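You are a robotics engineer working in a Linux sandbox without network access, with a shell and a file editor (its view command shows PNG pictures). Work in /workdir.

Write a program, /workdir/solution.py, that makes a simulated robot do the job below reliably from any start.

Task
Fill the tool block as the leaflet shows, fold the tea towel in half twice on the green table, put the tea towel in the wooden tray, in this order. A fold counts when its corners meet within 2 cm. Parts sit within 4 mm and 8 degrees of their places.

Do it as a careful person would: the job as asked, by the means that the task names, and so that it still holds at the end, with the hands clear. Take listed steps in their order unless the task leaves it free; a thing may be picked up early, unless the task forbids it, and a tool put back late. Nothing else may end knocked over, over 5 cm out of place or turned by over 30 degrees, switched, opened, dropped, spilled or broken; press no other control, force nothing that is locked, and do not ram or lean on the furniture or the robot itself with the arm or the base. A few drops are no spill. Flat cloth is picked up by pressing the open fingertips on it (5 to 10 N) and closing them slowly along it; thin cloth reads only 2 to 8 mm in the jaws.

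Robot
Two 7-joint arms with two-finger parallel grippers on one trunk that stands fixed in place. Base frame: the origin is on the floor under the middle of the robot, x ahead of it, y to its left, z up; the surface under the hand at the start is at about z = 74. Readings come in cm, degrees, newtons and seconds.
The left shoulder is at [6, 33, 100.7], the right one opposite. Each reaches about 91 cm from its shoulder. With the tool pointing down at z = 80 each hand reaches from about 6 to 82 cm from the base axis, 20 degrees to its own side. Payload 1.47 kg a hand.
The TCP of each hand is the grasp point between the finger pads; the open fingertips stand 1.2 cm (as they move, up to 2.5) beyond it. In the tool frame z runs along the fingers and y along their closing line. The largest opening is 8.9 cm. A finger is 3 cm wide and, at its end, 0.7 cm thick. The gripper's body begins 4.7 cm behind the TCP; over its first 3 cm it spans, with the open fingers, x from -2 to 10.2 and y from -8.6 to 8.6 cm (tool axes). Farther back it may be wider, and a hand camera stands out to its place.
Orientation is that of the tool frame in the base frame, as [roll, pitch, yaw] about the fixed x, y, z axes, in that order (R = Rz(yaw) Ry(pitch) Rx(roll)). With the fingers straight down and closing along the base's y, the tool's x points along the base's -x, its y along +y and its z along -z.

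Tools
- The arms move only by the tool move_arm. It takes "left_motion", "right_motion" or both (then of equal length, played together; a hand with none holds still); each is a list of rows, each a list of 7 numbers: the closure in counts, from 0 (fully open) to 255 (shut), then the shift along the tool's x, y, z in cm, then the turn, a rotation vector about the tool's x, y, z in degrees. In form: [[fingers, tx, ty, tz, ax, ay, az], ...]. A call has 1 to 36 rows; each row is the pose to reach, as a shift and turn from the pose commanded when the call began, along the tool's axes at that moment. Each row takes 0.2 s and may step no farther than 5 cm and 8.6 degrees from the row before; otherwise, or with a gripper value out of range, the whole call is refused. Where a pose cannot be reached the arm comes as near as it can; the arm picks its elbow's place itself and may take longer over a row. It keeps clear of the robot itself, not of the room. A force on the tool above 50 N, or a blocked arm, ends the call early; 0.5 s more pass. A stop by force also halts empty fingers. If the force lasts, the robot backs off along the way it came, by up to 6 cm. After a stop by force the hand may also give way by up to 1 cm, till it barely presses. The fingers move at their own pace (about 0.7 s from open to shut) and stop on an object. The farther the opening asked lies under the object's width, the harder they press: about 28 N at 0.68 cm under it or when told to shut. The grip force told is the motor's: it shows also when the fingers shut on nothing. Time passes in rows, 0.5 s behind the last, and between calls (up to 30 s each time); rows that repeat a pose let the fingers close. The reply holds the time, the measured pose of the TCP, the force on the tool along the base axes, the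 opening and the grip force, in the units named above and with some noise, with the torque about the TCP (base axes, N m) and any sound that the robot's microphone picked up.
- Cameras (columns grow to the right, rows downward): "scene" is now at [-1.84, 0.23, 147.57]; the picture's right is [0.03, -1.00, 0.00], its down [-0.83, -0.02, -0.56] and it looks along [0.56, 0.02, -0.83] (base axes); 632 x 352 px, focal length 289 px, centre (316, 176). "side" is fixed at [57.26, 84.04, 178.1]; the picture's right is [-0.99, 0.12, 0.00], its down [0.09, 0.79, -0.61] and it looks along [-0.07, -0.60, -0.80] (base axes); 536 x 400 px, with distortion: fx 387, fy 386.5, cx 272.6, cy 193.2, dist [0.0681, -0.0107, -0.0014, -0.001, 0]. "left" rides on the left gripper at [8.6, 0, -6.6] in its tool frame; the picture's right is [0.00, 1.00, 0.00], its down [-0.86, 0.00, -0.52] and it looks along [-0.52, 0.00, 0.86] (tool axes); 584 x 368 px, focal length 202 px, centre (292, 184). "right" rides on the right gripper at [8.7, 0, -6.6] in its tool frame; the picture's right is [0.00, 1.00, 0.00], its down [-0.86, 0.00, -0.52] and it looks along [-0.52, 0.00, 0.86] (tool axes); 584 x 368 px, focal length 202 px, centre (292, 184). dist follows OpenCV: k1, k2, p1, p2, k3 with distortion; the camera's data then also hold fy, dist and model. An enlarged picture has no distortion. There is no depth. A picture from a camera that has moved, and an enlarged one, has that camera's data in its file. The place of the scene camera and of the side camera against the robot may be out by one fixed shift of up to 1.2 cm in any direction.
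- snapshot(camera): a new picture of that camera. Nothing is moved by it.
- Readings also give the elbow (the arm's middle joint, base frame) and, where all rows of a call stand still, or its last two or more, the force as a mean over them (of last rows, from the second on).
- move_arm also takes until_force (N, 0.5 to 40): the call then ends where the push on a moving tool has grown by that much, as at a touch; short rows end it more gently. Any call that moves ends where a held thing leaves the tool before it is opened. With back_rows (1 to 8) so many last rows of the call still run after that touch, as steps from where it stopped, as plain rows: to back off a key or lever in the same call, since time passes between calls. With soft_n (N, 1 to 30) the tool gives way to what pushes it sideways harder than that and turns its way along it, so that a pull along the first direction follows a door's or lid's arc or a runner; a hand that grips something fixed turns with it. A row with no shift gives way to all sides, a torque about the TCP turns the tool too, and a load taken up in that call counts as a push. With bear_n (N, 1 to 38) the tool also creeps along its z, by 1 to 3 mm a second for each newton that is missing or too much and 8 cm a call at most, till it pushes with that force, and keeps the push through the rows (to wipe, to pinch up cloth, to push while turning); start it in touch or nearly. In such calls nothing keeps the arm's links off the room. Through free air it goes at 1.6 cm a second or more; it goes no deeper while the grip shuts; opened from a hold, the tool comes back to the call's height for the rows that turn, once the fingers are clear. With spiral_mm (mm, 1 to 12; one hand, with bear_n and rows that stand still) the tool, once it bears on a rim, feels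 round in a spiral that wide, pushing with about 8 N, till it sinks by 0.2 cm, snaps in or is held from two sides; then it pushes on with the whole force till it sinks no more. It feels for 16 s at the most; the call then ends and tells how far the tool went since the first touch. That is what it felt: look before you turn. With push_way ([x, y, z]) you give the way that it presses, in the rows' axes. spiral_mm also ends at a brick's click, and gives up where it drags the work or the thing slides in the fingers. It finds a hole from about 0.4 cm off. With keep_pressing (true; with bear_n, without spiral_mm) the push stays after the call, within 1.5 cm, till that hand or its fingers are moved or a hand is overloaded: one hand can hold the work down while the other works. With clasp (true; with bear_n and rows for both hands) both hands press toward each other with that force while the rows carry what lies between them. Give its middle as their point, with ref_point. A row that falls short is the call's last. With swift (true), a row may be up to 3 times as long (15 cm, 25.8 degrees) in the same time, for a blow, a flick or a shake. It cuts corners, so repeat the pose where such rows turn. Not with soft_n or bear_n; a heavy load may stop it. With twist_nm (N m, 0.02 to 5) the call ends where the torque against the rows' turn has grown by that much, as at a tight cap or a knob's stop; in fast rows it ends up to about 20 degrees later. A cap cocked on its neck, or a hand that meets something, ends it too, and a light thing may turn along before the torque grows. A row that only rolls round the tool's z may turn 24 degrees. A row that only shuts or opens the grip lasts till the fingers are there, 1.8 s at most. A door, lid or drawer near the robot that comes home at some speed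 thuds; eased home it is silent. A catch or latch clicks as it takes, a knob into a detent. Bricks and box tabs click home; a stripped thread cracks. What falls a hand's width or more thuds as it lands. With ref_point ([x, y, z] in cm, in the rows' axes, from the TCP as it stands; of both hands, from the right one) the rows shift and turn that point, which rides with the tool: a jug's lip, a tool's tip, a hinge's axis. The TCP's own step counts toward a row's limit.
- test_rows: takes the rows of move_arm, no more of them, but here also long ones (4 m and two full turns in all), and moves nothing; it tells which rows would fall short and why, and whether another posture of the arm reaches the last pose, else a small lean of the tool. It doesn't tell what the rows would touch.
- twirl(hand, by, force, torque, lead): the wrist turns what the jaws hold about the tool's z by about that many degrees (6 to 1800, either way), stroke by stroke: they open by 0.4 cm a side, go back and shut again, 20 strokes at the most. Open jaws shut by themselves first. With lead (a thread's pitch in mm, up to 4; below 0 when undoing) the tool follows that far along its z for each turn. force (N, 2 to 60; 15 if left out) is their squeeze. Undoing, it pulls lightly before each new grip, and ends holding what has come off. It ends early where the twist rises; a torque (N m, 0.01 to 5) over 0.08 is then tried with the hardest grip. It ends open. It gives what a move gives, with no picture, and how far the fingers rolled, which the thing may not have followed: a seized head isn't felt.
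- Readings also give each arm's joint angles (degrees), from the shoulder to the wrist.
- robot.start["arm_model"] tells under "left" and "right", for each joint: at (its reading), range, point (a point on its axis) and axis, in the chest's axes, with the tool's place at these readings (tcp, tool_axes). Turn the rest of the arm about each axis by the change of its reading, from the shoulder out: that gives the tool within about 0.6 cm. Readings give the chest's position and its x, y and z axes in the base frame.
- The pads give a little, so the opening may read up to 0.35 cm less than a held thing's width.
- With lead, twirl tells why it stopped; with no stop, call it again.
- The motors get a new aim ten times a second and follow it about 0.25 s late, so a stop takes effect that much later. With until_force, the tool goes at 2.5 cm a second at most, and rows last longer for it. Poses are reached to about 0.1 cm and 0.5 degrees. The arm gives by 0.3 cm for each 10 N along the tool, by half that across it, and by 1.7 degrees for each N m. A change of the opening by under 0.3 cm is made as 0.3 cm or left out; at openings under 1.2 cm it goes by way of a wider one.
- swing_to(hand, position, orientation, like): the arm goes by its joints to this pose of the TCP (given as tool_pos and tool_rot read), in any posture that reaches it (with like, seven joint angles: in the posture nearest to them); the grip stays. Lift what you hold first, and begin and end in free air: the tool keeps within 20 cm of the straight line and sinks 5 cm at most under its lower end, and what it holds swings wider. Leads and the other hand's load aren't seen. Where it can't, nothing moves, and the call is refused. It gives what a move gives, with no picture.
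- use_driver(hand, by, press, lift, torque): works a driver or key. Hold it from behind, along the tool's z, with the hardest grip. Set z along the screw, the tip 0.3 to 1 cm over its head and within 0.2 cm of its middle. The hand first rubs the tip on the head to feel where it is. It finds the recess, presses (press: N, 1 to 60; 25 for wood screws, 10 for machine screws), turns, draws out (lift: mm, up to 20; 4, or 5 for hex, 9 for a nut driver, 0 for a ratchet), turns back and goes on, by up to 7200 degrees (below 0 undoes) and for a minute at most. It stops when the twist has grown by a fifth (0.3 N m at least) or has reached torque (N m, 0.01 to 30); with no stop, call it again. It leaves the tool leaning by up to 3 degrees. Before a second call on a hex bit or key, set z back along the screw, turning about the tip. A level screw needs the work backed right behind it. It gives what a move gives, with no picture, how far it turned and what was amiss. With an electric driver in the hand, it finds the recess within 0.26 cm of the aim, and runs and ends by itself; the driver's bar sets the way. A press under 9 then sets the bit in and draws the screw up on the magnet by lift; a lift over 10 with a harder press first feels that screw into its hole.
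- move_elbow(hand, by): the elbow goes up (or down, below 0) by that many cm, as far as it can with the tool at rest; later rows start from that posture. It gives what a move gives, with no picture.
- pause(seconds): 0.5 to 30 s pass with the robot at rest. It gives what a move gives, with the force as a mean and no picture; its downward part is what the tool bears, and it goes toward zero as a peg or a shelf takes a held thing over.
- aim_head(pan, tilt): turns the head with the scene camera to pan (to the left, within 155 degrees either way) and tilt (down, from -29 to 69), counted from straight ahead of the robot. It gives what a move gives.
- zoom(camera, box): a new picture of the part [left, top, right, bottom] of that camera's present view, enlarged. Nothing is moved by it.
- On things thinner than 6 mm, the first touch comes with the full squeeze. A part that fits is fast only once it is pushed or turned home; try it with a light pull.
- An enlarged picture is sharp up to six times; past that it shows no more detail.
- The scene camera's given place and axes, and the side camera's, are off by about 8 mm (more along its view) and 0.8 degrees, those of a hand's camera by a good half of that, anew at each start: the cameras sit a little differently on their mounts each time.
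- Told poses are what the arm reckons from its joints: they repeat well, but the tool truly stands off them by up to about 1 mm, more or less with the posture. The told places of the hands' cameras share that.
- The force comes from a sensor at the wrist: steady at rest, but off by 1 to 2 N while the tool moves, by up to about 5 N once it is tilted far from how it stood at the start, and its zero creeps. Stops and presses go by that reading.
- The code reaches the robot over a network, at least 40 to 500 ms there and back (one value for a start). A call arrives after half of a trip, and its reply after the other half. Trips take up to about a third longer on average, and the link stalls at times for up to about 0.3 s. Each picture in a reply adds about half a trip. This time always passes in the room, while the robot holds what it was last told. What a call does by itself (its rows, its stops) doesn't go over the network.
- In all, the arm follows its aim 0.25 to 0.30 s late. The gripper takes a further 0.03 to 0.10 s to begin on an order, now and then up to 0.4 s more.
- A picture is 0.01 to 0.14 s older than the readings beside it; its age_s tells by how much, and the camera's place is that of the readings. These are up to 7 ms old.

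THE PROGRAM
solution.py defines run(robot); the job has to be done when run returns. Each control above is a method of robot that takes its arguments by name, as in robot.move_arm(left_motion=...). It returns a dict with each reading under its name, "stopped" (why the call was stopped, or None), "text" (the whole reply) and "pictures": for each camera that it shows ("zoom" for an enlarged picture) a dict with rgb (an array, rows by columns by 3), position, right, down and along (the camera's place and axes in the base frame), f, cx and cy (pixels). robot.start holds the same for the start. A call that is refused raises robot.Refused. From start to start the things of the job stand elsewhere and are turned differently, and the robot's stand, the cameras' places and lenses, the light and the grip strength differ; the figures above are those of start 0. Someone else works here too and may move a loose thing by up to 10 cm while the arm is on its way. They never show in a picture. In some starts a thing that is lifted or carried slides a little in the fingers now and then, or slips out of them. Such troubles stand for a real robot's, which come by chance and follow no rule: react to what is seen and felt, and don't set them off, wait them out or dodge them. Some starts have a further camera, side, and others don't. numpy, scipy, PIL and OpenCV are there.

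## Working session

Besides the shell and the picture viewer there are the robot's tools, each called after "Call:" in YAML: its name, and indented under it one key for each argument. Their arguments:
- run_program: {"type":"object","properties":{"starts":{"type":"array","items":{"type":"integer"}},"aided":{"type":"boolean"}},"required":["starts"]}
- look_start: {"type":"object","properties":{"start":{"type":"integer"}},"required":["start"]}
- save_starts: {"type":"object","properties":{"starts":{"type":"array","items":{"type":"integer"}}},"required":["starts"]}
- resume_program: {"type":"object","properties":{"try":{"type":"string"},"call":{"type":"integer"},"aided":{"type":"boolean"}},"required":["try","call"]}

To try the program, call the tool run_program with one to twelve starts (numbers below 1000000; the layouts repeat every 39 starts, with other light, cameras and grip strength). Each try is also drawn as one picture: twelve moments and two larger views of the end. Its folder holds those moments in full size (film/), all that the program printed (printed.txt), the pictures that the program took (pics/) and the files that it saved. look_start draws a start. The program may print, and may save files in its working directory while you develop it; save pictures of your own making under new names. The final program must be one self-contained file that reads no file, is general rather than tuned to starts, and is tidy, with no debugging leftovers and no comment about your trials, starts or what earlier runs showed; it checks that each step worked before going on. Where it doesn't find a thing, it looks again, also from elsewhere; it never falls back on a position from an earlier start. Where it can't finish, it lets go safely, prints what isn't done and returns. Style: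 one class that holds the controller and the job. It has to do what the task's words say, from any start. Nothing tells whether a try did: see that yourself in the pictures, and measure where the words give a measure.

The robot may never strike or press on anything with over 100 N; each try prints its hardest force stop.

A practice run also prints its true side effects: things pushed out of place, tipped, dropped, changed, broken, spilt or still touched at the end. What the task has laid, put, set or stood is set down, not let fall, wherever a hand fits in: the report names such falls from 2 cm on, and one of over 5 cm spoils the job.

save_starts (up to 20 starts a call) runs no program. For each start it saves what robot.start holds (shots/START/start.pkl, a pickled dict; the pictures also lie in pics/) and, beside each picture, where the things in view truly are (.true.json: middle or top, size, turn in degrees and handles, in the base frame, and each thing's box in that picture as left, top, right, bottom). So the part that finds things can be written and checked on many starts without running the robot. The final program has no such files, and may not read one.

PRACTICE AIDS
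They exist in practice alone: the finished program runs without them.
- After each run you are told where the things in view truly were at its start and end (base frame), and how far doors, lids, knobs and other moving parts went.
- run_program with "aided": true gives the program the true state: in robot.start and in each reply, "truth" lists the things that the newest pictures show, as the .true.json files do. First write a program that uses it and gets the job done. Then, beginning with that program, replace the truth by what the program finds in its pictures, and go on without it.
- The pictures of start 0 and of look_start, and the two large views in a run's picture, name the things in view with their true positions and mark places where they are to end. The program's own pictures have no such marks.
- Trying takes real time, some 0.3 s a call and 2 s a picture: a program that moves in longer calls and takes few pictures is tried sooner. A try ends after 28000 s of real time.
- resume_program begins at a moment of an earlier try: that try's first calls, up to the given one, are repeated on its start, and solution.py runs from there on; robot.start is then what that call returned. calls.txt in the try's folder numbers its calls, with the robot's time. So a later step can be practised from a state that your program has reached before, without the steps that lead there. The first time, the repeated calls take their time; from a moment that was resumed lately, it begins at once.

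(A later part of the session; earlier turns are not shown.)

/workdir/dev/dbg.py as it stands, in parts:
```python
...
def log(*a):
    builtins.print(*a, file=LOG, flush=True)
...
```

Call:
run_program:
  starts: [12121,12090,12094,12100,12101,12120]
  aided: true

```text
start 12121: the program ran to its end; ended at 160 s after 68 calls; force stops 0; side effects: none; picture: runs/040_start12121/film.png
truly, at the start (base frame, cm): tool block middle [56.7, 27.6, 76.0], turned -86.0 degrees; little spade middle [36.3, 23.6, 74.7], turned -178.0 degrees; little rake middle [25.8, 26.4, 74.7], turned 170.0 degrees; little tamper middle [41.8, 18.1, 74.7], turned 173.0 degrees; little brush middle [31.5, 24.3, 74.7], turned 175.0 degrees; little dibber middle [46.9, 26.0, 74.7], turned 179.0 degrees; gravel vial middle [61.7, -0.4, 77.0], turned -83.0 degrees; sand vial middle [56.6, -10.2, 77.0], turned 167.0 degrees; charcoal vial middle [57.9, -15.8, 77.0], turned 168.0 degrees; chalk vial middle [75.0, -10.1, 77.0], turned -41.0 degrees; bark vial middle [67.8, -5.2, 77.0], turned -10.0 degrees; tea towel middle [38.1, -13.9, 74.1], its own corners [[24.5, -35.2, 74.1], [52.5, -33.8, 74.1], [51.1, 6.5, 74.1], [23.0, 5.1, 74.1]], 100% lying open; green table top [61.5, -10.0, 74.0], turned 90.0 degrees; wooden tray top [49.6, -47.1, 74.5], turned 90.0 degrees; wooden tray middle [49.6, -47.1, 75.4], turned -90.0 degrees
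truly, at the end (base frame, cm): tool block middle [56.7, 27.6, 76.0], turned -86.0 degrees; little spade middle [36.3, 23.6, 74.7], turned -178.0 degrees; little rake middle [25.8, 26.4, 74.7], turned 170.0 degrees; little tamper middle [41.8, 18.1, 74.7], turned 173.0 degrees; little brush middle [31.5, 24.3, 74.7], turned 175.0 degrees; little dibber middle [46.9, 26.0, 74.7], turned 179.0 degrees; gravel vial middle [61.7, -0.4, 77.0], turned -83.0 degrees; sand vial middle [56.6, -10.2, 77.0], turned 167.0 degrees; charcoal vial middle [57.9, -15.8, 77.0], turned 168.0 degrees; chalk vial middle [75.0, -10.1, 77.0], turned -41.0 degrees; bark vial middle [67.8, -5.2, 77.0], turned -10.0 degrees; tea towel middle [51.2, -48.3, 75.4], its own corners [[54.5, -39.4, 74.6], [42.4, -41.4, 74.6], [40.8, -41.6, 75.5], [41.5, -41.4, 75.4]], 27% lying open; green table top [61.5, -10.0, 74.0], turned 90.0 degrees; wooden tray top [49.6, -47.1, 74.5], turned 90.0 degrees; wooden tray middle [49.6, -47.1, 75.4], turned -90.0 degrees; folded yellow t-shirt middle [46.5, 66.8, 77.1], turned -89.0 degrees

start 12090: the program ran to its end; ended at 162 s after 74 calls; force stops 0; side effects: none; picture: runs/040_start12090/film.png
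truly, at the start (base frame, cm): tool block middle [59.5, 33.7, 76.0], turned 89.0 degrees; little spade middle [41.1, 30.8, 74.7], turned -174.0 degrees; little rake middle [29.5, 25.2, 74.7], turned -180.0 degrees; little tamper middle [45.3, 33.1, 74.7], turned -180.0 degrees; little brush middle [35.3, 31.6, 74.7], turned 179.0 degrees; little dibber middle [50.7, 32.6, 74.7], turned 167.0 degrees; gravel vial middle [66.4, 6.8, 77.0], turned 146.0 degrees; sand vial middle [83.0, -2.7, 77.0], turned 166.0 degrees; charcoal vial middle [67.6, -9.2, 77.0], turned -148.0 degrees; chalk vial middle [84.6, 5.7, 77.0], turned 20.0 degrees; bark vial middle [64.5, 16.8, 77.0], turned -86.0 degrees; tea towel middle [42.8, -4.6, 74.1], its own corners [[28.8, -25.6, 74.1], [56.9, -24.7, 74.1], [56.2, 15.5, 74.1], [28.1, 14.7, 74.1]], 100% lying open; green table top [66.5, 0.0, 74.0], turned 90.0 degrees; wooden tray top [58.4, -40.9, 74.5], turned 70.0 degrees; wooden tray middle [58.4, -40.9, 75.4], turned -110.0 degrees
truly, at the end (base frame, cm): tool block middle [59.5, 33.7, 76.0], turned 89.0 degrees; little spade middle [41.1, 30.8, 74.7], turned -174.0 degrees; little rake middle [29.5, 25.2, 74.7], turned -180.0 degrees; little tamper middle [45.3, 33.1, 74.7], turned -180.0 degrees; little brush middle [35.3, 31.6, 74.7], turned 179.0 degrees; little dibber middle [50.7, 32.6, 74.7], turned 167.0 degrees; gravel vial middle [66.4, 6.8, 77.0], turned 146.0 degrees; sand vial middle [83.0, -2.7, 77.0], turned 166.0 degrees; charcoal vial middle [67.6, -9.2, 77.0], turned -148.0 degrees; chalk vial middle [84.6, 5.7, 77.0], turned 20.0 degrees; bark vial middle [64.5, 16.8, 77.0], turned -86.0 degrees; tea towel middle [60.2, -39.2, 75.7], its own corners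 [[47.7, -34.5, 76.1], [48.2, -33.1, 77.3], [66.8, -43.7, 74.7], [52.7, -33.2, 75.0]], 33% lying open; green table top [66.5, 0.0, 74.0], turned 90.0 degrees; wooden tray top [58.4, -40.9, 74.5], turned 70.0 degrees; wooden tray middle [58.4, -40.9, 75.4], turned -110.0 degrees; folded yellow t-shirt middle [51.5, 76.8, 77.1], turned -89.0 degrees

start 12094: the program ran to its end; ended at 156 s after 70 calls; force stops 0; side effects: none; picture: runs/040_start12094/film.png
truly, at the start (base frame, cm): tool block middle [54.5, 37.8, 76.0], turned 87.0 degrees; little spade middle [34.8, 27.3, 74.7], turned -178.0 degrees; little rake middle [26.6, 23.7, 74.7], turned 172.0 degrees; little tamper middle [40.1, 21.5, 74.7], turned -173.0 degrees; little brush middle [31.1, 26.4, 74.7], turned -180.0 degrees; little dibber middle [45.2, 22.4, 74.7], turned -173.0 degrees; gravel vial middle [67.9, 1.4, 77.0], turned -177.0 degrees; sand vial middle [57.4, -9.7, 77.0], turned -55.0 degrees; charcoal vial middle [62.7, -11.6, 77.0], turned -173.0 degrees; chalk vial middle [59.9, 7.2, 77.0], turned 33.0 degrees; bark vial middle [61.5, -2.4, 77.0], turned -97.0 degrees; tea towel middle [37.3, -9.1, 74.1], its own corners [[23.1, -30.0, 74.1], [51.3, -29.3, 74.1], [50.8, 10.9, 74.1], [22.7, 10.3, 74.1]], 100% lying open; green table top [61.5, -5.0, 74.0], turned 90.0 degrees; wooden tray top [39.9, -47.5, 74.5], turned 107.0 degrees; wooden tray middle [39.9, -47.5, 75.4], turned -73.0 degrees; tool block leaflet middle [76.2, 30.0, 87.3], turned -85.0 degrees
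truly, at the end (base frame, cm): tool block middle [54.5, 37.8, 76.0], turned 87.0 degrees; little spade middle [34.8, 27.3, 74.7], turned -178.0 degrees; little rake middle [26.6, 23.7, 74.7], turned 172.0 degrees; little tamper middle [40.1, 21.5, 74.7], turned -173.0 degrees; little brush middle [31.1, 26.4, 74.7], turned -180.0 degrees; little dibber middle [45.2, 22.4, 74.7], turned -173.0 degrees; gravel vial middle [67.9, 1.4, 77.0], turned -177.0 degrees; sand vial middle [57.4, -9.7, 77.0], turned -55.0 degrees; charcoal vial middle [62.7, -11.6, 77.0], turned -173.0 degrees; chalk vial middle [59.9, 7.2, 77.0], turned 33.0 degrees; bark vial middle [61.5, -2.4, 77.0], turned -97.0 degrees; tea towel middle [41.1, -41.2, 75.8], its own corners [[32.4, -28.4, 74.1], [33.2, -28.9, 74.1], [32.2, -48.1, 74.6], [29.7, -46.0, 75.8]], 34% lying open; green table top [61.5, -5.0, 74.0], turned 90.0 degrees; wooden tray top [39.9, -47.5, 74.5], turned 107.0 degrees; wooden tray middle [39.9, -47.5, 75.4], turned -73.0 degrees; folded yellow t-shirt middle [46.5, 71.8, 77.1], turned -89.0 degrees

start 12100: the program ran to its end; ended at 158 s after 58 calls; force stops 0; side effects: none; picture: runs/040_start12100/film.png
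truly, at the start (base frame, cm): tool block middle [58.4, 25.4, 76.0], turned -86.0 degrees; little spade middle [40.5, 24.9, 74.7], turned -175.0 degrees; little rake middle [30.4, 25.9, 74.7], turned -173.0 degrees; little tamper middle [45.3, 23.1, 74.7], turned -180.0 degrees; little brush middle [35.7, 23.7, 74.7], turned -178.0 degrees; little dibber middle [49.5, 17.4, 74.7], turned -171.0 degrees; gravel vial middle [61.7, -5.4, 77.0], turned -170.0 degrees; sand vial middle [76.2, -5.6, 77.0], turned -76.0 degrees; charcoal vial middle [79.6, -18.9, 77.0], turned -17.0 degrees; chalk vial middle [73.9, -18.1, 77.0], turned -21.0 degrees; bark vial middle [65.0, 5.0, 77.0], turned -136.0 degrees; tea towel middle [42.8, -14.1, 74.1], its own corners [[27.4, -34.1, 74.1], [55.6, -35.1, 74.1], [57.5, 5.1, 74.1], [29.4, 6.1, 74.1]], 100% lying open; green table top [66.5, -10.0, 74.0], turned 90.0 degrees; wooden tray top [57.1, -48.0, 74.5], turned 105.0 degrees; wooden tray middle [57.1, -48.0, 75.4], turned -75.0 degrees
truly, at the end (base frame, cm): tool block middle [58.4, 25.4, 76.0], turned -86.0 degrees; little spade middle [40.5, 24.9, 74.7], turned -175.0 degrees; little rake middle [30.4, 25.9, 74.7], turned -173.0 degrees; little tamper middle [45.3, 23.1, 74.7], turned -180.0 degrees; little brush middle [35.7, 23.7, 74.7], turned -178.0 degrees; little dibber middle [49.5, 17.4, 74.7], turned -171.0 degrees; gravel vial middle [61.7, -5.4, 77.0], turned -170.0 degrees; sand vial middle [76.2, -5.6, 77.0], turned -76.0 degrees; charcoal vial middle [79.6, -18.9, 77.0], turned -17.0 degrees; chalk vial middle [73.9, -18.1, 77.0], turned -21.0 degrees; bark vial middle [65.0, 5.0, 77.0], turned -136.0 degrees; tea towel middle [59.5, -47.1, 75.5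], its own corners [[65.4, -36.6, 74.6], [48.3, -44.2, 74.6], [47.2, -44.7, 74.6], [47.4, -45.0, 75.2]], 29% lying open; green table top [66.5, -10.0, 74.0], turned 90.0 degrees; wooden tray top [57.1, -48.0, 74.5], turned 105.0 degrees; wooden tray middle [57.1, -48.0, 75.4], turned -75.0 degrees; folded yellow t-shirt middle [51.5, 66.8, 77.1], turned -89.0 degrees

start 12101: the program ran to its end; ended at 144 s after 58 calls; force stops 0; side effects: none; picture: runs/040_start12101/film.png
truly, at the start (base frame, cm): tool block middle [61.7, 39.0, 76.0], turned 101.0 degrees; little spade middle [40.5, 30.5, 74.7], turned -180.0 degrees; little rake middle [30.1, 37.1, 74.7], turned -176.0 degrees; little tamper middle [44.3, 29.8, 74.7], turned -177.0 degrees; little brush middle [35.9, 29.6, 74.7], turned -179.0 degrees; little dibber middle [51.9, 31.9, 74.7], turned -177.0 degrees; gravel vial middle [64.1, 1.5, 77.0], turned -94.0 degrees; sand vial middle [65.2, -19.1, 77.0], turned -141.0 degrees; charcoal vial middle [79.8, -10.2, 77.0], turned -64.0 degrees; chalk vial middle [69.9, -1.9, 77.0], turned -22.0 degrees; bark vial middle [67.7, 16.5, 77.0], turned -131.0 degrees; tea towel middle [44.1, -1.5, 74.1], its own corners [[29.5, -22.1, 74.1], [57.6, -22.0, 74.1], [58.1, 18.2, 74.1], [29.9, 18.2, 74.1]], 100% lying open; green table top [66.5, 0.0, 74.0], turned 90.0 degrees; wooden tray top [45.1, -39.1, 74.5], turned 111.0 degrees; wooden tray middle [45.1, -39.1, 75.4], turned -69.0 degrees
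truly, at the end (base frame, cm): tool block middle [61.7, 39.0, 76.0], turned 101.0 degrees; little spade middle [40.5, 30.5, 74.7], turned -180.0 degrees; little rake middle [30.1, 37.1, 74.7], turned -176.0 degrees; little tamper middle [44.3, 29.8, 74.7], turned -177.0 degrees; little brush middle [35.9, 29.6, 74.7], turned -179.0 degrees; little dibber middle [51.9, 31.9, 74.7], turned -177.0 degrees; gravel vial middle [64.1, 1.5, 77.0], turned -94.0 degrees; sand vial middle [65.2, -19.1, 77.0], turned -141.0 degrees; charcoal vial middle [79.8, -10.2, 77.0], turned -64.0 degrees; chalk vial middle [69.9, -1.9, 77.0], turned -22.0 degrees; bark vial middle [67.7, 16.5, 77.0], turned -131.0 degrees; tea towel middle [47.0, -38.5, 75.4], its own corners [[50.5, -40.2, 74.6], [35.9, -36.5, 74.6], [34.9, -37.3, 74.6], [35.2, -36.8, 75.6]], 27% lying open; green table top [66.5, 0.0, 74.0], turned 90.0 degrees; wooden tray top [45.1, -39.1, 74.5], turned 111.0 degrees; wooden tray middle [45.1, -39.1, 75.4], turned -69.0 degrees; folded yellow t-shirt middle [51.5, 76.8, 77.1], turned -89.0 degrees

start 12120: the program ran to its end; ended at 122 s after 54 calls; force stops 0; side effects: none; picture: runs/040_start12120/film.png
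truly, at the start (base frame, cm): tool block middle [60.5, 49.2, 76.0], turned -72.0 degrees; little spade middle [40.6, 40.0, 74.7], turned 172.0 degrees; little rake middle [30.4, 34.1, 74.7], turned 178.0 degrees; little tamper middle [45.3, 38.1, 74.7], turned -180.0 degrees; little brush middle [35.7, 37.1, 74.7], turned 177.0 degrees; little dibber middle [48.9, 38.5, 74.7], turned -179.0 degrees; gravel vial middle [66.7, 13.1, 77.0], turned -131.0 degrees; sand vial middle [74.7, 3.8, 77.0], turned 33.0 degrees; charcoal vial middle [63.4, -4.6, 77.0], turned 8.0 degrees; chalk vial middle [69.0, 3.4, 77.0], turned -73.0 degrees; bark vial middle [61.3, 13.5, 77.0], turned -98.0 degrees; tea towel middle [42.2, 2.1, 74.1], its own corners [[27.2, -18.3, 74.1], [55.4, -18.6, 74.1], [56.5, 21.6, 74.1], [28.4, 22.0, 74.1]], 100% lying open; green table top [66.5, 5.0, 74.0], turned 90.0 degrees; wooden tray top [46.6, -33.8, 74.5], turned 88.0 degrees; wooden tray middle [46.6, -33.8, 75.4], turned -92.0 degrees
truly, at the end (base frame, cm): tool block middle [60.5, 49.2, 76.0], turned -72.0 degrees; little spade middle [40.6, 40.0, 74.7], turned 172.0 degrees; little rake middle [30.4, 34.1, 74.7], turned 178.0 degrees; little tamper middle [45.3, 38.1, 74.7], turned -180.0 degrees; little brush middle [35.7, 37.1, 74.7], turned 177.0 degrees; little dibber middle [48.9, 38.5, 74.7], turned -179.0 degrees; gravel vial middle [66.7, 13.1, 77.0], turned -131.0 degrees; sand vial middle [74.7, 3.8, 77.0], turned 33.0 degrees; charcoal vial middle [63.4, -4.6, 77.0], turned 8.0 degrees; chalk vial middle [69.0, 3.4, 77.0], turned -73.0 degrees; bark vial middle [61.3, 13.5, 77.0], turned -98.0 degrees; tea towel middle [48.9, -34.7, 75.7], its own corners [[56.1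, -26.0, 75.3], [39.7, -31.5, 74.6], [38.1, -28.1, 74.6], [38.5, -28.4, 75.2]], 27% lying open; green table top [66.5, 5.0, 74.0], turned 90.0 degrees; wooden tray top [46.6, -33.8, 74.5], turned 88.0 degrees; wooden tray middle [46.6, -33.8, 75.4], turned -92.0 degrees
```

```bash
cd /workdir && cat > dev/tw.sh <<'E'
#!/bin/bash
for d in runs/$1_*; do echo "== $d"; grep -e towel -e pinch -e aside -e '!!' -e stopped -e Error $d/log.txt | sed -E 's/^\[([0-9]+) p[0-9]+ t[0-9]+\]/\1/; s/ +/ /g; s/\[ /[/g; s/ \]/]/g;s/([ (\[-])0\./\1./g; s/towel folds/F/' | cut -c1-170; done
python - $1 <<'P'
import cv2,glob,sys,numpy as np
ims=[]
for d in sorted(glob.glob(f'runs/{sys.argv[1]}_*')):
    a=[cv2.imread(f'{d}/z_{k}.png') for k in 'ab']
    if a[1] is not None: ims.append(np.vstack([i[:260,112:512] for i in a]))
if ims:
    ims+=[ims[0]*0]*(-len(ims)%3); cv2.imwrite('view/a.png',cv2.resize(np.vstack([np.hstack(ims[i:i+3]) for i in range(0,len(ims),3)]),None,fx=.8,fy=.8,interpolation=cv2.INTER_AREA))
P
E
chmod +x dev/tw.sh; dev/tw.sh 040
```

```text
== runs/040_start12090
8 F 0 sides [28.3 39.8 28.3 39.8] err [-. .3 .1 .2 .3 -.2 .1 -.2]
16 pinch [1.0, 1.0] [.25, .25]
25 F 1 sides [14.3 41. 14.3 40.] err [-.1 -. -.1 -.1] miss [.5 1. 2.1] [-.3 -.4 .6]
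30 pinch [.32] [.73]
37 F 2 sides [14.3 21.3 14.5 20.8] miss [.1 .4 .2] [-.8 -.9 .3] [-.5 -.1 .9] MAX 1.58 tray err [.6 -.3 .] off [28.3 -16.3]
42 pinch [.22] [1.29]
56 F 2 sides [26.6 10.6 21.6 13.2] miss [-1.49 -.01 1.2] [2.11 21.09 -1.4] [-2.93 4.25 -1.1] MAX 21.57 tray err [.2 .1 1.] off [-1.1 -2.2]
!! Trying again: the towel lies askew.
58 F 2 sides [26.5 10.7 21.6 13.2] miss [-1.49 -.01 1.2] [2.11 21.09 -1.4] [-2.93 4.25 -1.1] MAX 21.57 tray err [.2 .3 .] off [-1.1 -2.2]
!! Trying again: the towel lies askew.
60 F 2 sides [26.7 11. 21.4 12.9] miss [-1.49 -.01 1.2] [2.11 21.09 -1.4] [-2.93 4.25 -1.1] MAX 21.57 tray err [.2 .3 .] off [-1.1 -2.2]
!! Trying again: the towel lies askew.
62 F 2 sides [26.5 11. 21.5 13.] miss [-1.49 -.01 1.2] [2.11 21.09 -1.4] [-2.93 4.25 -1.1] MAX 21.57 tray err [.2 .1 .] off [-1.1 -2.2]
!! Trying again: the towel lies askew.
64 F 2 sides [26.5 10.7 21.5 12.9] miss [-1.49 -.01 1.2] [2.11 21.09 -1.4] [-2.93 4.25 -1.1] MAX 21.57 tray err [.2 .3 .] off [-1.1 -2.2]
!! Trying again: the towel lies askew.
66 F 2 sides [26.5 10.5 21.5 12.9] miss [-1.49 -.01 1.2] [2.11 21.09 -1.4] [-2.93 4.25 -1.1] MAX 21.57 tray err [.2 .3 .] off [-1.1 -2.2]
!! Trying again: the towel lies askew.
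68 F 2 sides [26.5 11. 21.4 13.] miss [-1.49 -.01 1.2] [2.11 21.09 -1.4] [-2.93 4.25 -1.1] MAX 21.57 tray err [.2 .1 .] off [-1.1 -2.2]
!! Trying again: the towel lies askew.
70 F 2 sides [26.6 10.8 21.5 13.2] miss [-1.49 -.01 1.2] [2.11 21.09 -1.4] [-2.93 4.25 -1.1] MAX 21.57 tray err [.2 .1 .] off [-1.1 -2.2]
!! Trying again: the towel lies askew.
72 F 2 sides [26.5 10.4 21.6 12.9] miss [-1.49 -.01 1.2] [2.11 21.09 -1.4] [-2.93 4.25 -1.1] MAX 21.57 tray err [.2 .3 .] off [-1.1 -2.2]
72 aside 2 16.9
74 pinch [] [5.49]
!! Trying again: the right hand has no clear way.
 s.put_towel_away()
 File "solution.py", line 1982, in put_towel_away
 raise RuntimeError("the tea towel isn't folded and in the tray")
RuntimeError: the tea towel isn't folded and in the tray
== runs/040_start12094
8 F 0 sides [28. 39.5 28.3 40.] err [-.1 .5 -.3 .8 -.1 .1 -.2 .2]
16 pinch [1.0, 1.0] [.29, .24]
25 F 1 sides [14.2 41.2 14.3 39.8] err [-.2 .7 -.5 .2] miss [.2 .3 .2] [-.7 -.4 .1]
30 pinch [.39] [.72]
37 F 2 sides [14.3 21.8 14.3 20.6] miss [.3 .2 .2] [-1. -.6 .2] [.1 -1.2 1.2] MAX 1.73 tray err [.2 .2 .] off [-4.3 -26.8]
42 pinch [.27] [.31]
54 F 2 sides [9.2 20. 17.6 27.4] miss [.8 -.5 .] [-.2 -19.7 .5] [-2.7 -17.6 1.7] MAX 19.71 tray err [.2 .2 .] off [-3. -5.7]
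!! Trying again: the towel lies askew.
56 F 2 sides [9.3 20.3 17.6 27.6] miss [.8 -.5 .] [-.2 -19.7 .5] [-2.7 -17.6 1.7] MAX 19.71 tray err [.2 .2 .] off [-3. -5.7]
!! Trying again: the towel lies askew.
58 F 2 sides [9.1 20.3 17.6 27.4] miss [.8 -.5 .] [-.2 -19.7 .5] [-2.7 -17.6 1.7] MAX 19.71 tray err [.2 .2 .] off [-3. -5.7]
!! Trying again: the towel lies askew.
60 F 2 sides [9.6 19.7 17.3 27.6] miss [.8 -.5 .] [-.2 -19.7 .5] [-2.7 -17.6 1.7] MAX 19.71 tray err [.2 .2 .] off [-3. -5.7]
!! Trying again: the towel lies askew.
62 F 2 sides [9.6 19.6 17.6 27.4] miss [.8 -.5 .] [-.2 -19.7 .5] [-2.7 -17.6 1.7] MAX 19.71 tray err [.2 .2 .] off [-3. -5.7]
!! Trying again: the towel lies askew.
64 F 2 sides [9.6 19.6 17.6 27.4] miss [.8 -.5 .] [-.2 -19.7 .5] [-2.7 -17.6 1.7] MAX 19.71 tray err [.2 .2 .] off [-3. -5.7]
!! Trying again: the towel lies askew.
66 F 2 sides [9.7 19.5 17.6 27.4] miss [.8 -.5 .] [-.2 -19.7 .5] [-2.7 -17.6 1.7] MAX 19.71 tray err [.2 .2 .] off [-3. -5.7]
!! Trying again: the towel lies askew.
68 F 2 sides [9.3 19.8 17.6 27.4] miss [.8 -.5 .] [-.2 -19.7 .5] [-2.7 -17.6 1.7] MAX 19.71 tray err [.2 .2 .] off [-3. -5.7]
!! Trying again: the towel lies askew.
70 F 2 sides [9.6 19.8 17.6 27.4] miss [.8 -.5 .] [-.2 -19.7 .5] [-2.7 -17.6 1.7] MAX 19.71 tray err [.2 .2 .] off [-3. -5.7]
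!! Trying again: the towel lies askew.
 s.put_towel_away()
 File "solution.py", line 1982, in put_towel_away
 raise RuntimeError("the tea towel isn't folded and in the tray")
RuntimeError: the tea towel isn't folded and in the tray
== runs/040_start12100
8 F 0 sides [28.3 39.8 28.1 39.9] err [-.1 .2 . .2 .2 -.2 .2 -.2]
16 pinch [1.0, 1.0] [.25, .25]
25 F 1 sides [14.1 41.1 14.3 39.6] err [. .4 -.2 -.3] miss [. .4 .8] [-.6 -.2 .6]
30 pinch [.38] [.71]
37 F 2 sides [14.4 20.8 15.1 20.8] miss [.1 .3 .2] [-.4 -.9 .3] [.1 .2 1.3] MAX 1.57 tray err [.3 -.3 -.2] off [12.9 -27.1]
46 pinch [-.01, .83] [.31]
58 F 2 sides [21.7 16.9 17.1 14.6] miss [2.92 -18.48 .] [3.11 -19.68 .] [3.46 -19.56 .6] MAX 19.92 tray err [.3 -.3 -.2] off [-2.6 -.2]
== runs/040_start12101
6 F 0 sides [28. 39.8 28. 39.8] err [-. .6 -.1 .5 -.1 . .1 .1]
12 pinch [.92, 1.0] [.24, .24]
21 F 1 sides [14.3 40.8 14. 40.] err [-.1 .5 . .2] miss [-.1 .6 .5] [-.2 . .5]
26 pinch [.62] [.68]
33 F 2 sides [14. 20.7 14.3 20.8] miss [-.1 .5 .1] [-.3 -.6 .3] [-.2 .4 1.2] MAX 1.35 tray err [.1 .2 .3] off [-2.4 -27.5]
44 pinch [-.11, 1.0, 1.0, .66] [.73]
58 F 2 sides [20.9 14.3 21.1 13.1] miss [-8.69 -12.3 .] [-8.3 -13.52 .] [-8.66 -13.07 1.] MAX 15.87 tray err [.1 .2 .3] off [-2. .1]
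== runs/040_start12120
8 F 0 sides [28.3 39.8 28.3 39.8] err [.2 .4 .3 .3 .3 -.2 .2 -.2]
16 pinch [.81, 1.0] [.23, .23]
25 F 1 sides [14.3 41.3 14.5 39.8] err [.1 .6 -.4 .] miss [.2 .4 .7] [-.7 -.3 .5]
30 pinch [.4] [.71]
37 F 2 sides [14.6 21. 15.3 20.8] miss [.1 .3 .2] [-.4 -.4 .3] [.1 .6 1.3] MAX 1.50 tray err [.5 -.1 .5] off [10.2 -24.7]
42 pinch [.11] [.87]
54 F 2 sides [21.8 15.6 18.6 13.7] miss [6.07 -16.2 -.7] [2.73 -17.92 -.7] [3.01 -17.51 -.1] MAX 18.14 tray err [.3 -.1 .5] off [-2.3 .8]
== runs/040_start12121
6 F 0 sides [28.1 39.8 28.3 39.8] err [.1 .6 .1 .9 .1 .4 -.1 .1]
6 aside 0 .7
11 pinch [1.0] [.39]
18 F 0 sides [28.1 39.8 27.4 39.8] err [.1 .5 -. .8 . .4 -.5 .]
24 pinch [.81, 1.0] [.27, .27]
33 F 1 sides [14.1 40.8 14.4 39.8] err [. .8 -.7 .2] miss [.1 .4 .2] [-.6 -.4 .1]
38 pinch [.42] [.7]
45 F 2 sides [14.5 20.6 14.5 20.8] miss [.1 .4 .2] [.1 -.6 .3] [.3 .7 1.5] MAX 1.78 tray err [.4 .5 .] off [12.3 -26.6]
56 pinch [.08, 1.0, .99, .29] [.94]
68 F 2 sides [20.9 14.6 21.1 13.3] miss [2. -12.1 .] [2.2 -13.7 .9] [2. -13. .8] MAX 13.90 tray err [.2 .1 -1.] off [-1.6 1.2]
```

```bash
cd /workdir; wc -l src/*.py; grep -n "def " src/e_job.py
```

```text
    86 src/a_head.py
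   322 src/b_geo.py
   396 src/c_find.py
   258 src/d_arm.py
   963 src/e_job.py
     4 src/z_tail.py
  2029 total
11:    def __init__(self, robot):
30:    def pose(self, hand):
34:    def joints(self, hand):
37:    def width(self, hand):
40:    def send(self, paths, **options):
54:    def check_loads(self):
65:    def move(self, hand, poses, step=4.0, **options):
77:    def glide(self, ways, step, **options):
90:    def go(self, hand, poses, step=4.0, **options):
99:    def set_opening(self, hand, opening):
104:    def obstacles(self, hand, without=()):
135:    def path_is_safe(self, hand, path, bodies):
141:    def good_postures(self, hand, poses, bodies):
145:        def merit(path):
152:    def can_follow(self, hand, poses, without=()):
156:    def route_to(self, hand, goal, then, bodies):
166:    def travel(self, hand, goal, then=(), watch=None):
192:    def back_off(self, hand):
198:    def change_posture(self, hand, goal, then, bodies):
210:    def swing_for(self, hand, goal, then, bodies):
224:    def swing(self, hand, pose, posture):
231:    def park(self, hand):
239:    def eye(self, hand):
243:    def calibrate(self, hand):
255:    def picture(self, hand, raw=None):
270:    def where(self, name):
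273:    def seat(self, colour):
277:    def remember(self, name, found, doubt, moved=False):
282:    def lose(self, name, spot):
292:    def without_parts(self, pic, hand):
300:    def note_block(self, pic, hand):
314:    def before_leaflet(self, pic, points):
324:    def open_table(self, points, margin=0.5, things=("block", "tray", "leaflet", "towel")):
336:    def note_edges(self, pic, doubt):
342:    def note_furniture(self, pic, hand):
352:    def note_tray(self, pic):
364:    def loose_parts(self):
368:    def note_parts(self, pic, expected=None):
376:        def allowed(points):
398:    def missing(self):
402:    def look_from(self, hand, x, y, height, yaw):
418:    def survey(self, least=0):
437:    def ways_to_hole(self, load):
450:    def free_spots(self, origin, bodies):
459:    def ways_aside(self, hand, load, origin):
461:        def upright(next_load):
483:    def takings(self, hand, colour, foot, axis, ways):
502:    def plan(self, colour, aside=False):
519:    def next_plan(self):
538:    def make_room(self, hand, poses):
544:    def rise(self, hand):
549:    def pick(self, plan):
586:    def measure_load(self, pic, hand):
600:    def watch_block(self, hand):
606:    def insert(self, hand, way):
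637:    def set_in(self, hand, home):
639:        def height():
657:    def let_go(self, hand, opening):
661:    def set_aside(self, hand, way):
667:    def set_down(self, hand, depth):
676:    def deliver(self, hand):
678:        def feasible(ways):
696:    def block_is_full(self):
707:    def fill_block(self):
736:    def look_at_towel(self):
747:            def allowed(points):
756:    def load_share(self, hand, edge, rest):
762:    def wrench(self, hand):
765:    def pinch(self, edges, onward, corners, folds):
794:    def draw(self, ways, step=1.5):
800:    def release_cloth(self, hands, inward=None, drop=0.0, strokes=STROKES):
813:    def pull_for(self, corners):
818:    def lack_of_room(self, corners, folds):
827:    def draw_aside(self, corners, folds):
837:    def fold_lengthwise(self, corners):
857:    def fold_across(self, corners):
871:    def tray_plans(self, corners):
886:    def lay_in_tray(self, corners):
899:    def put_towel_away(self):
924:    def look_round(self):
936:    def put_loads_down(self):
948:    def run(self):
```

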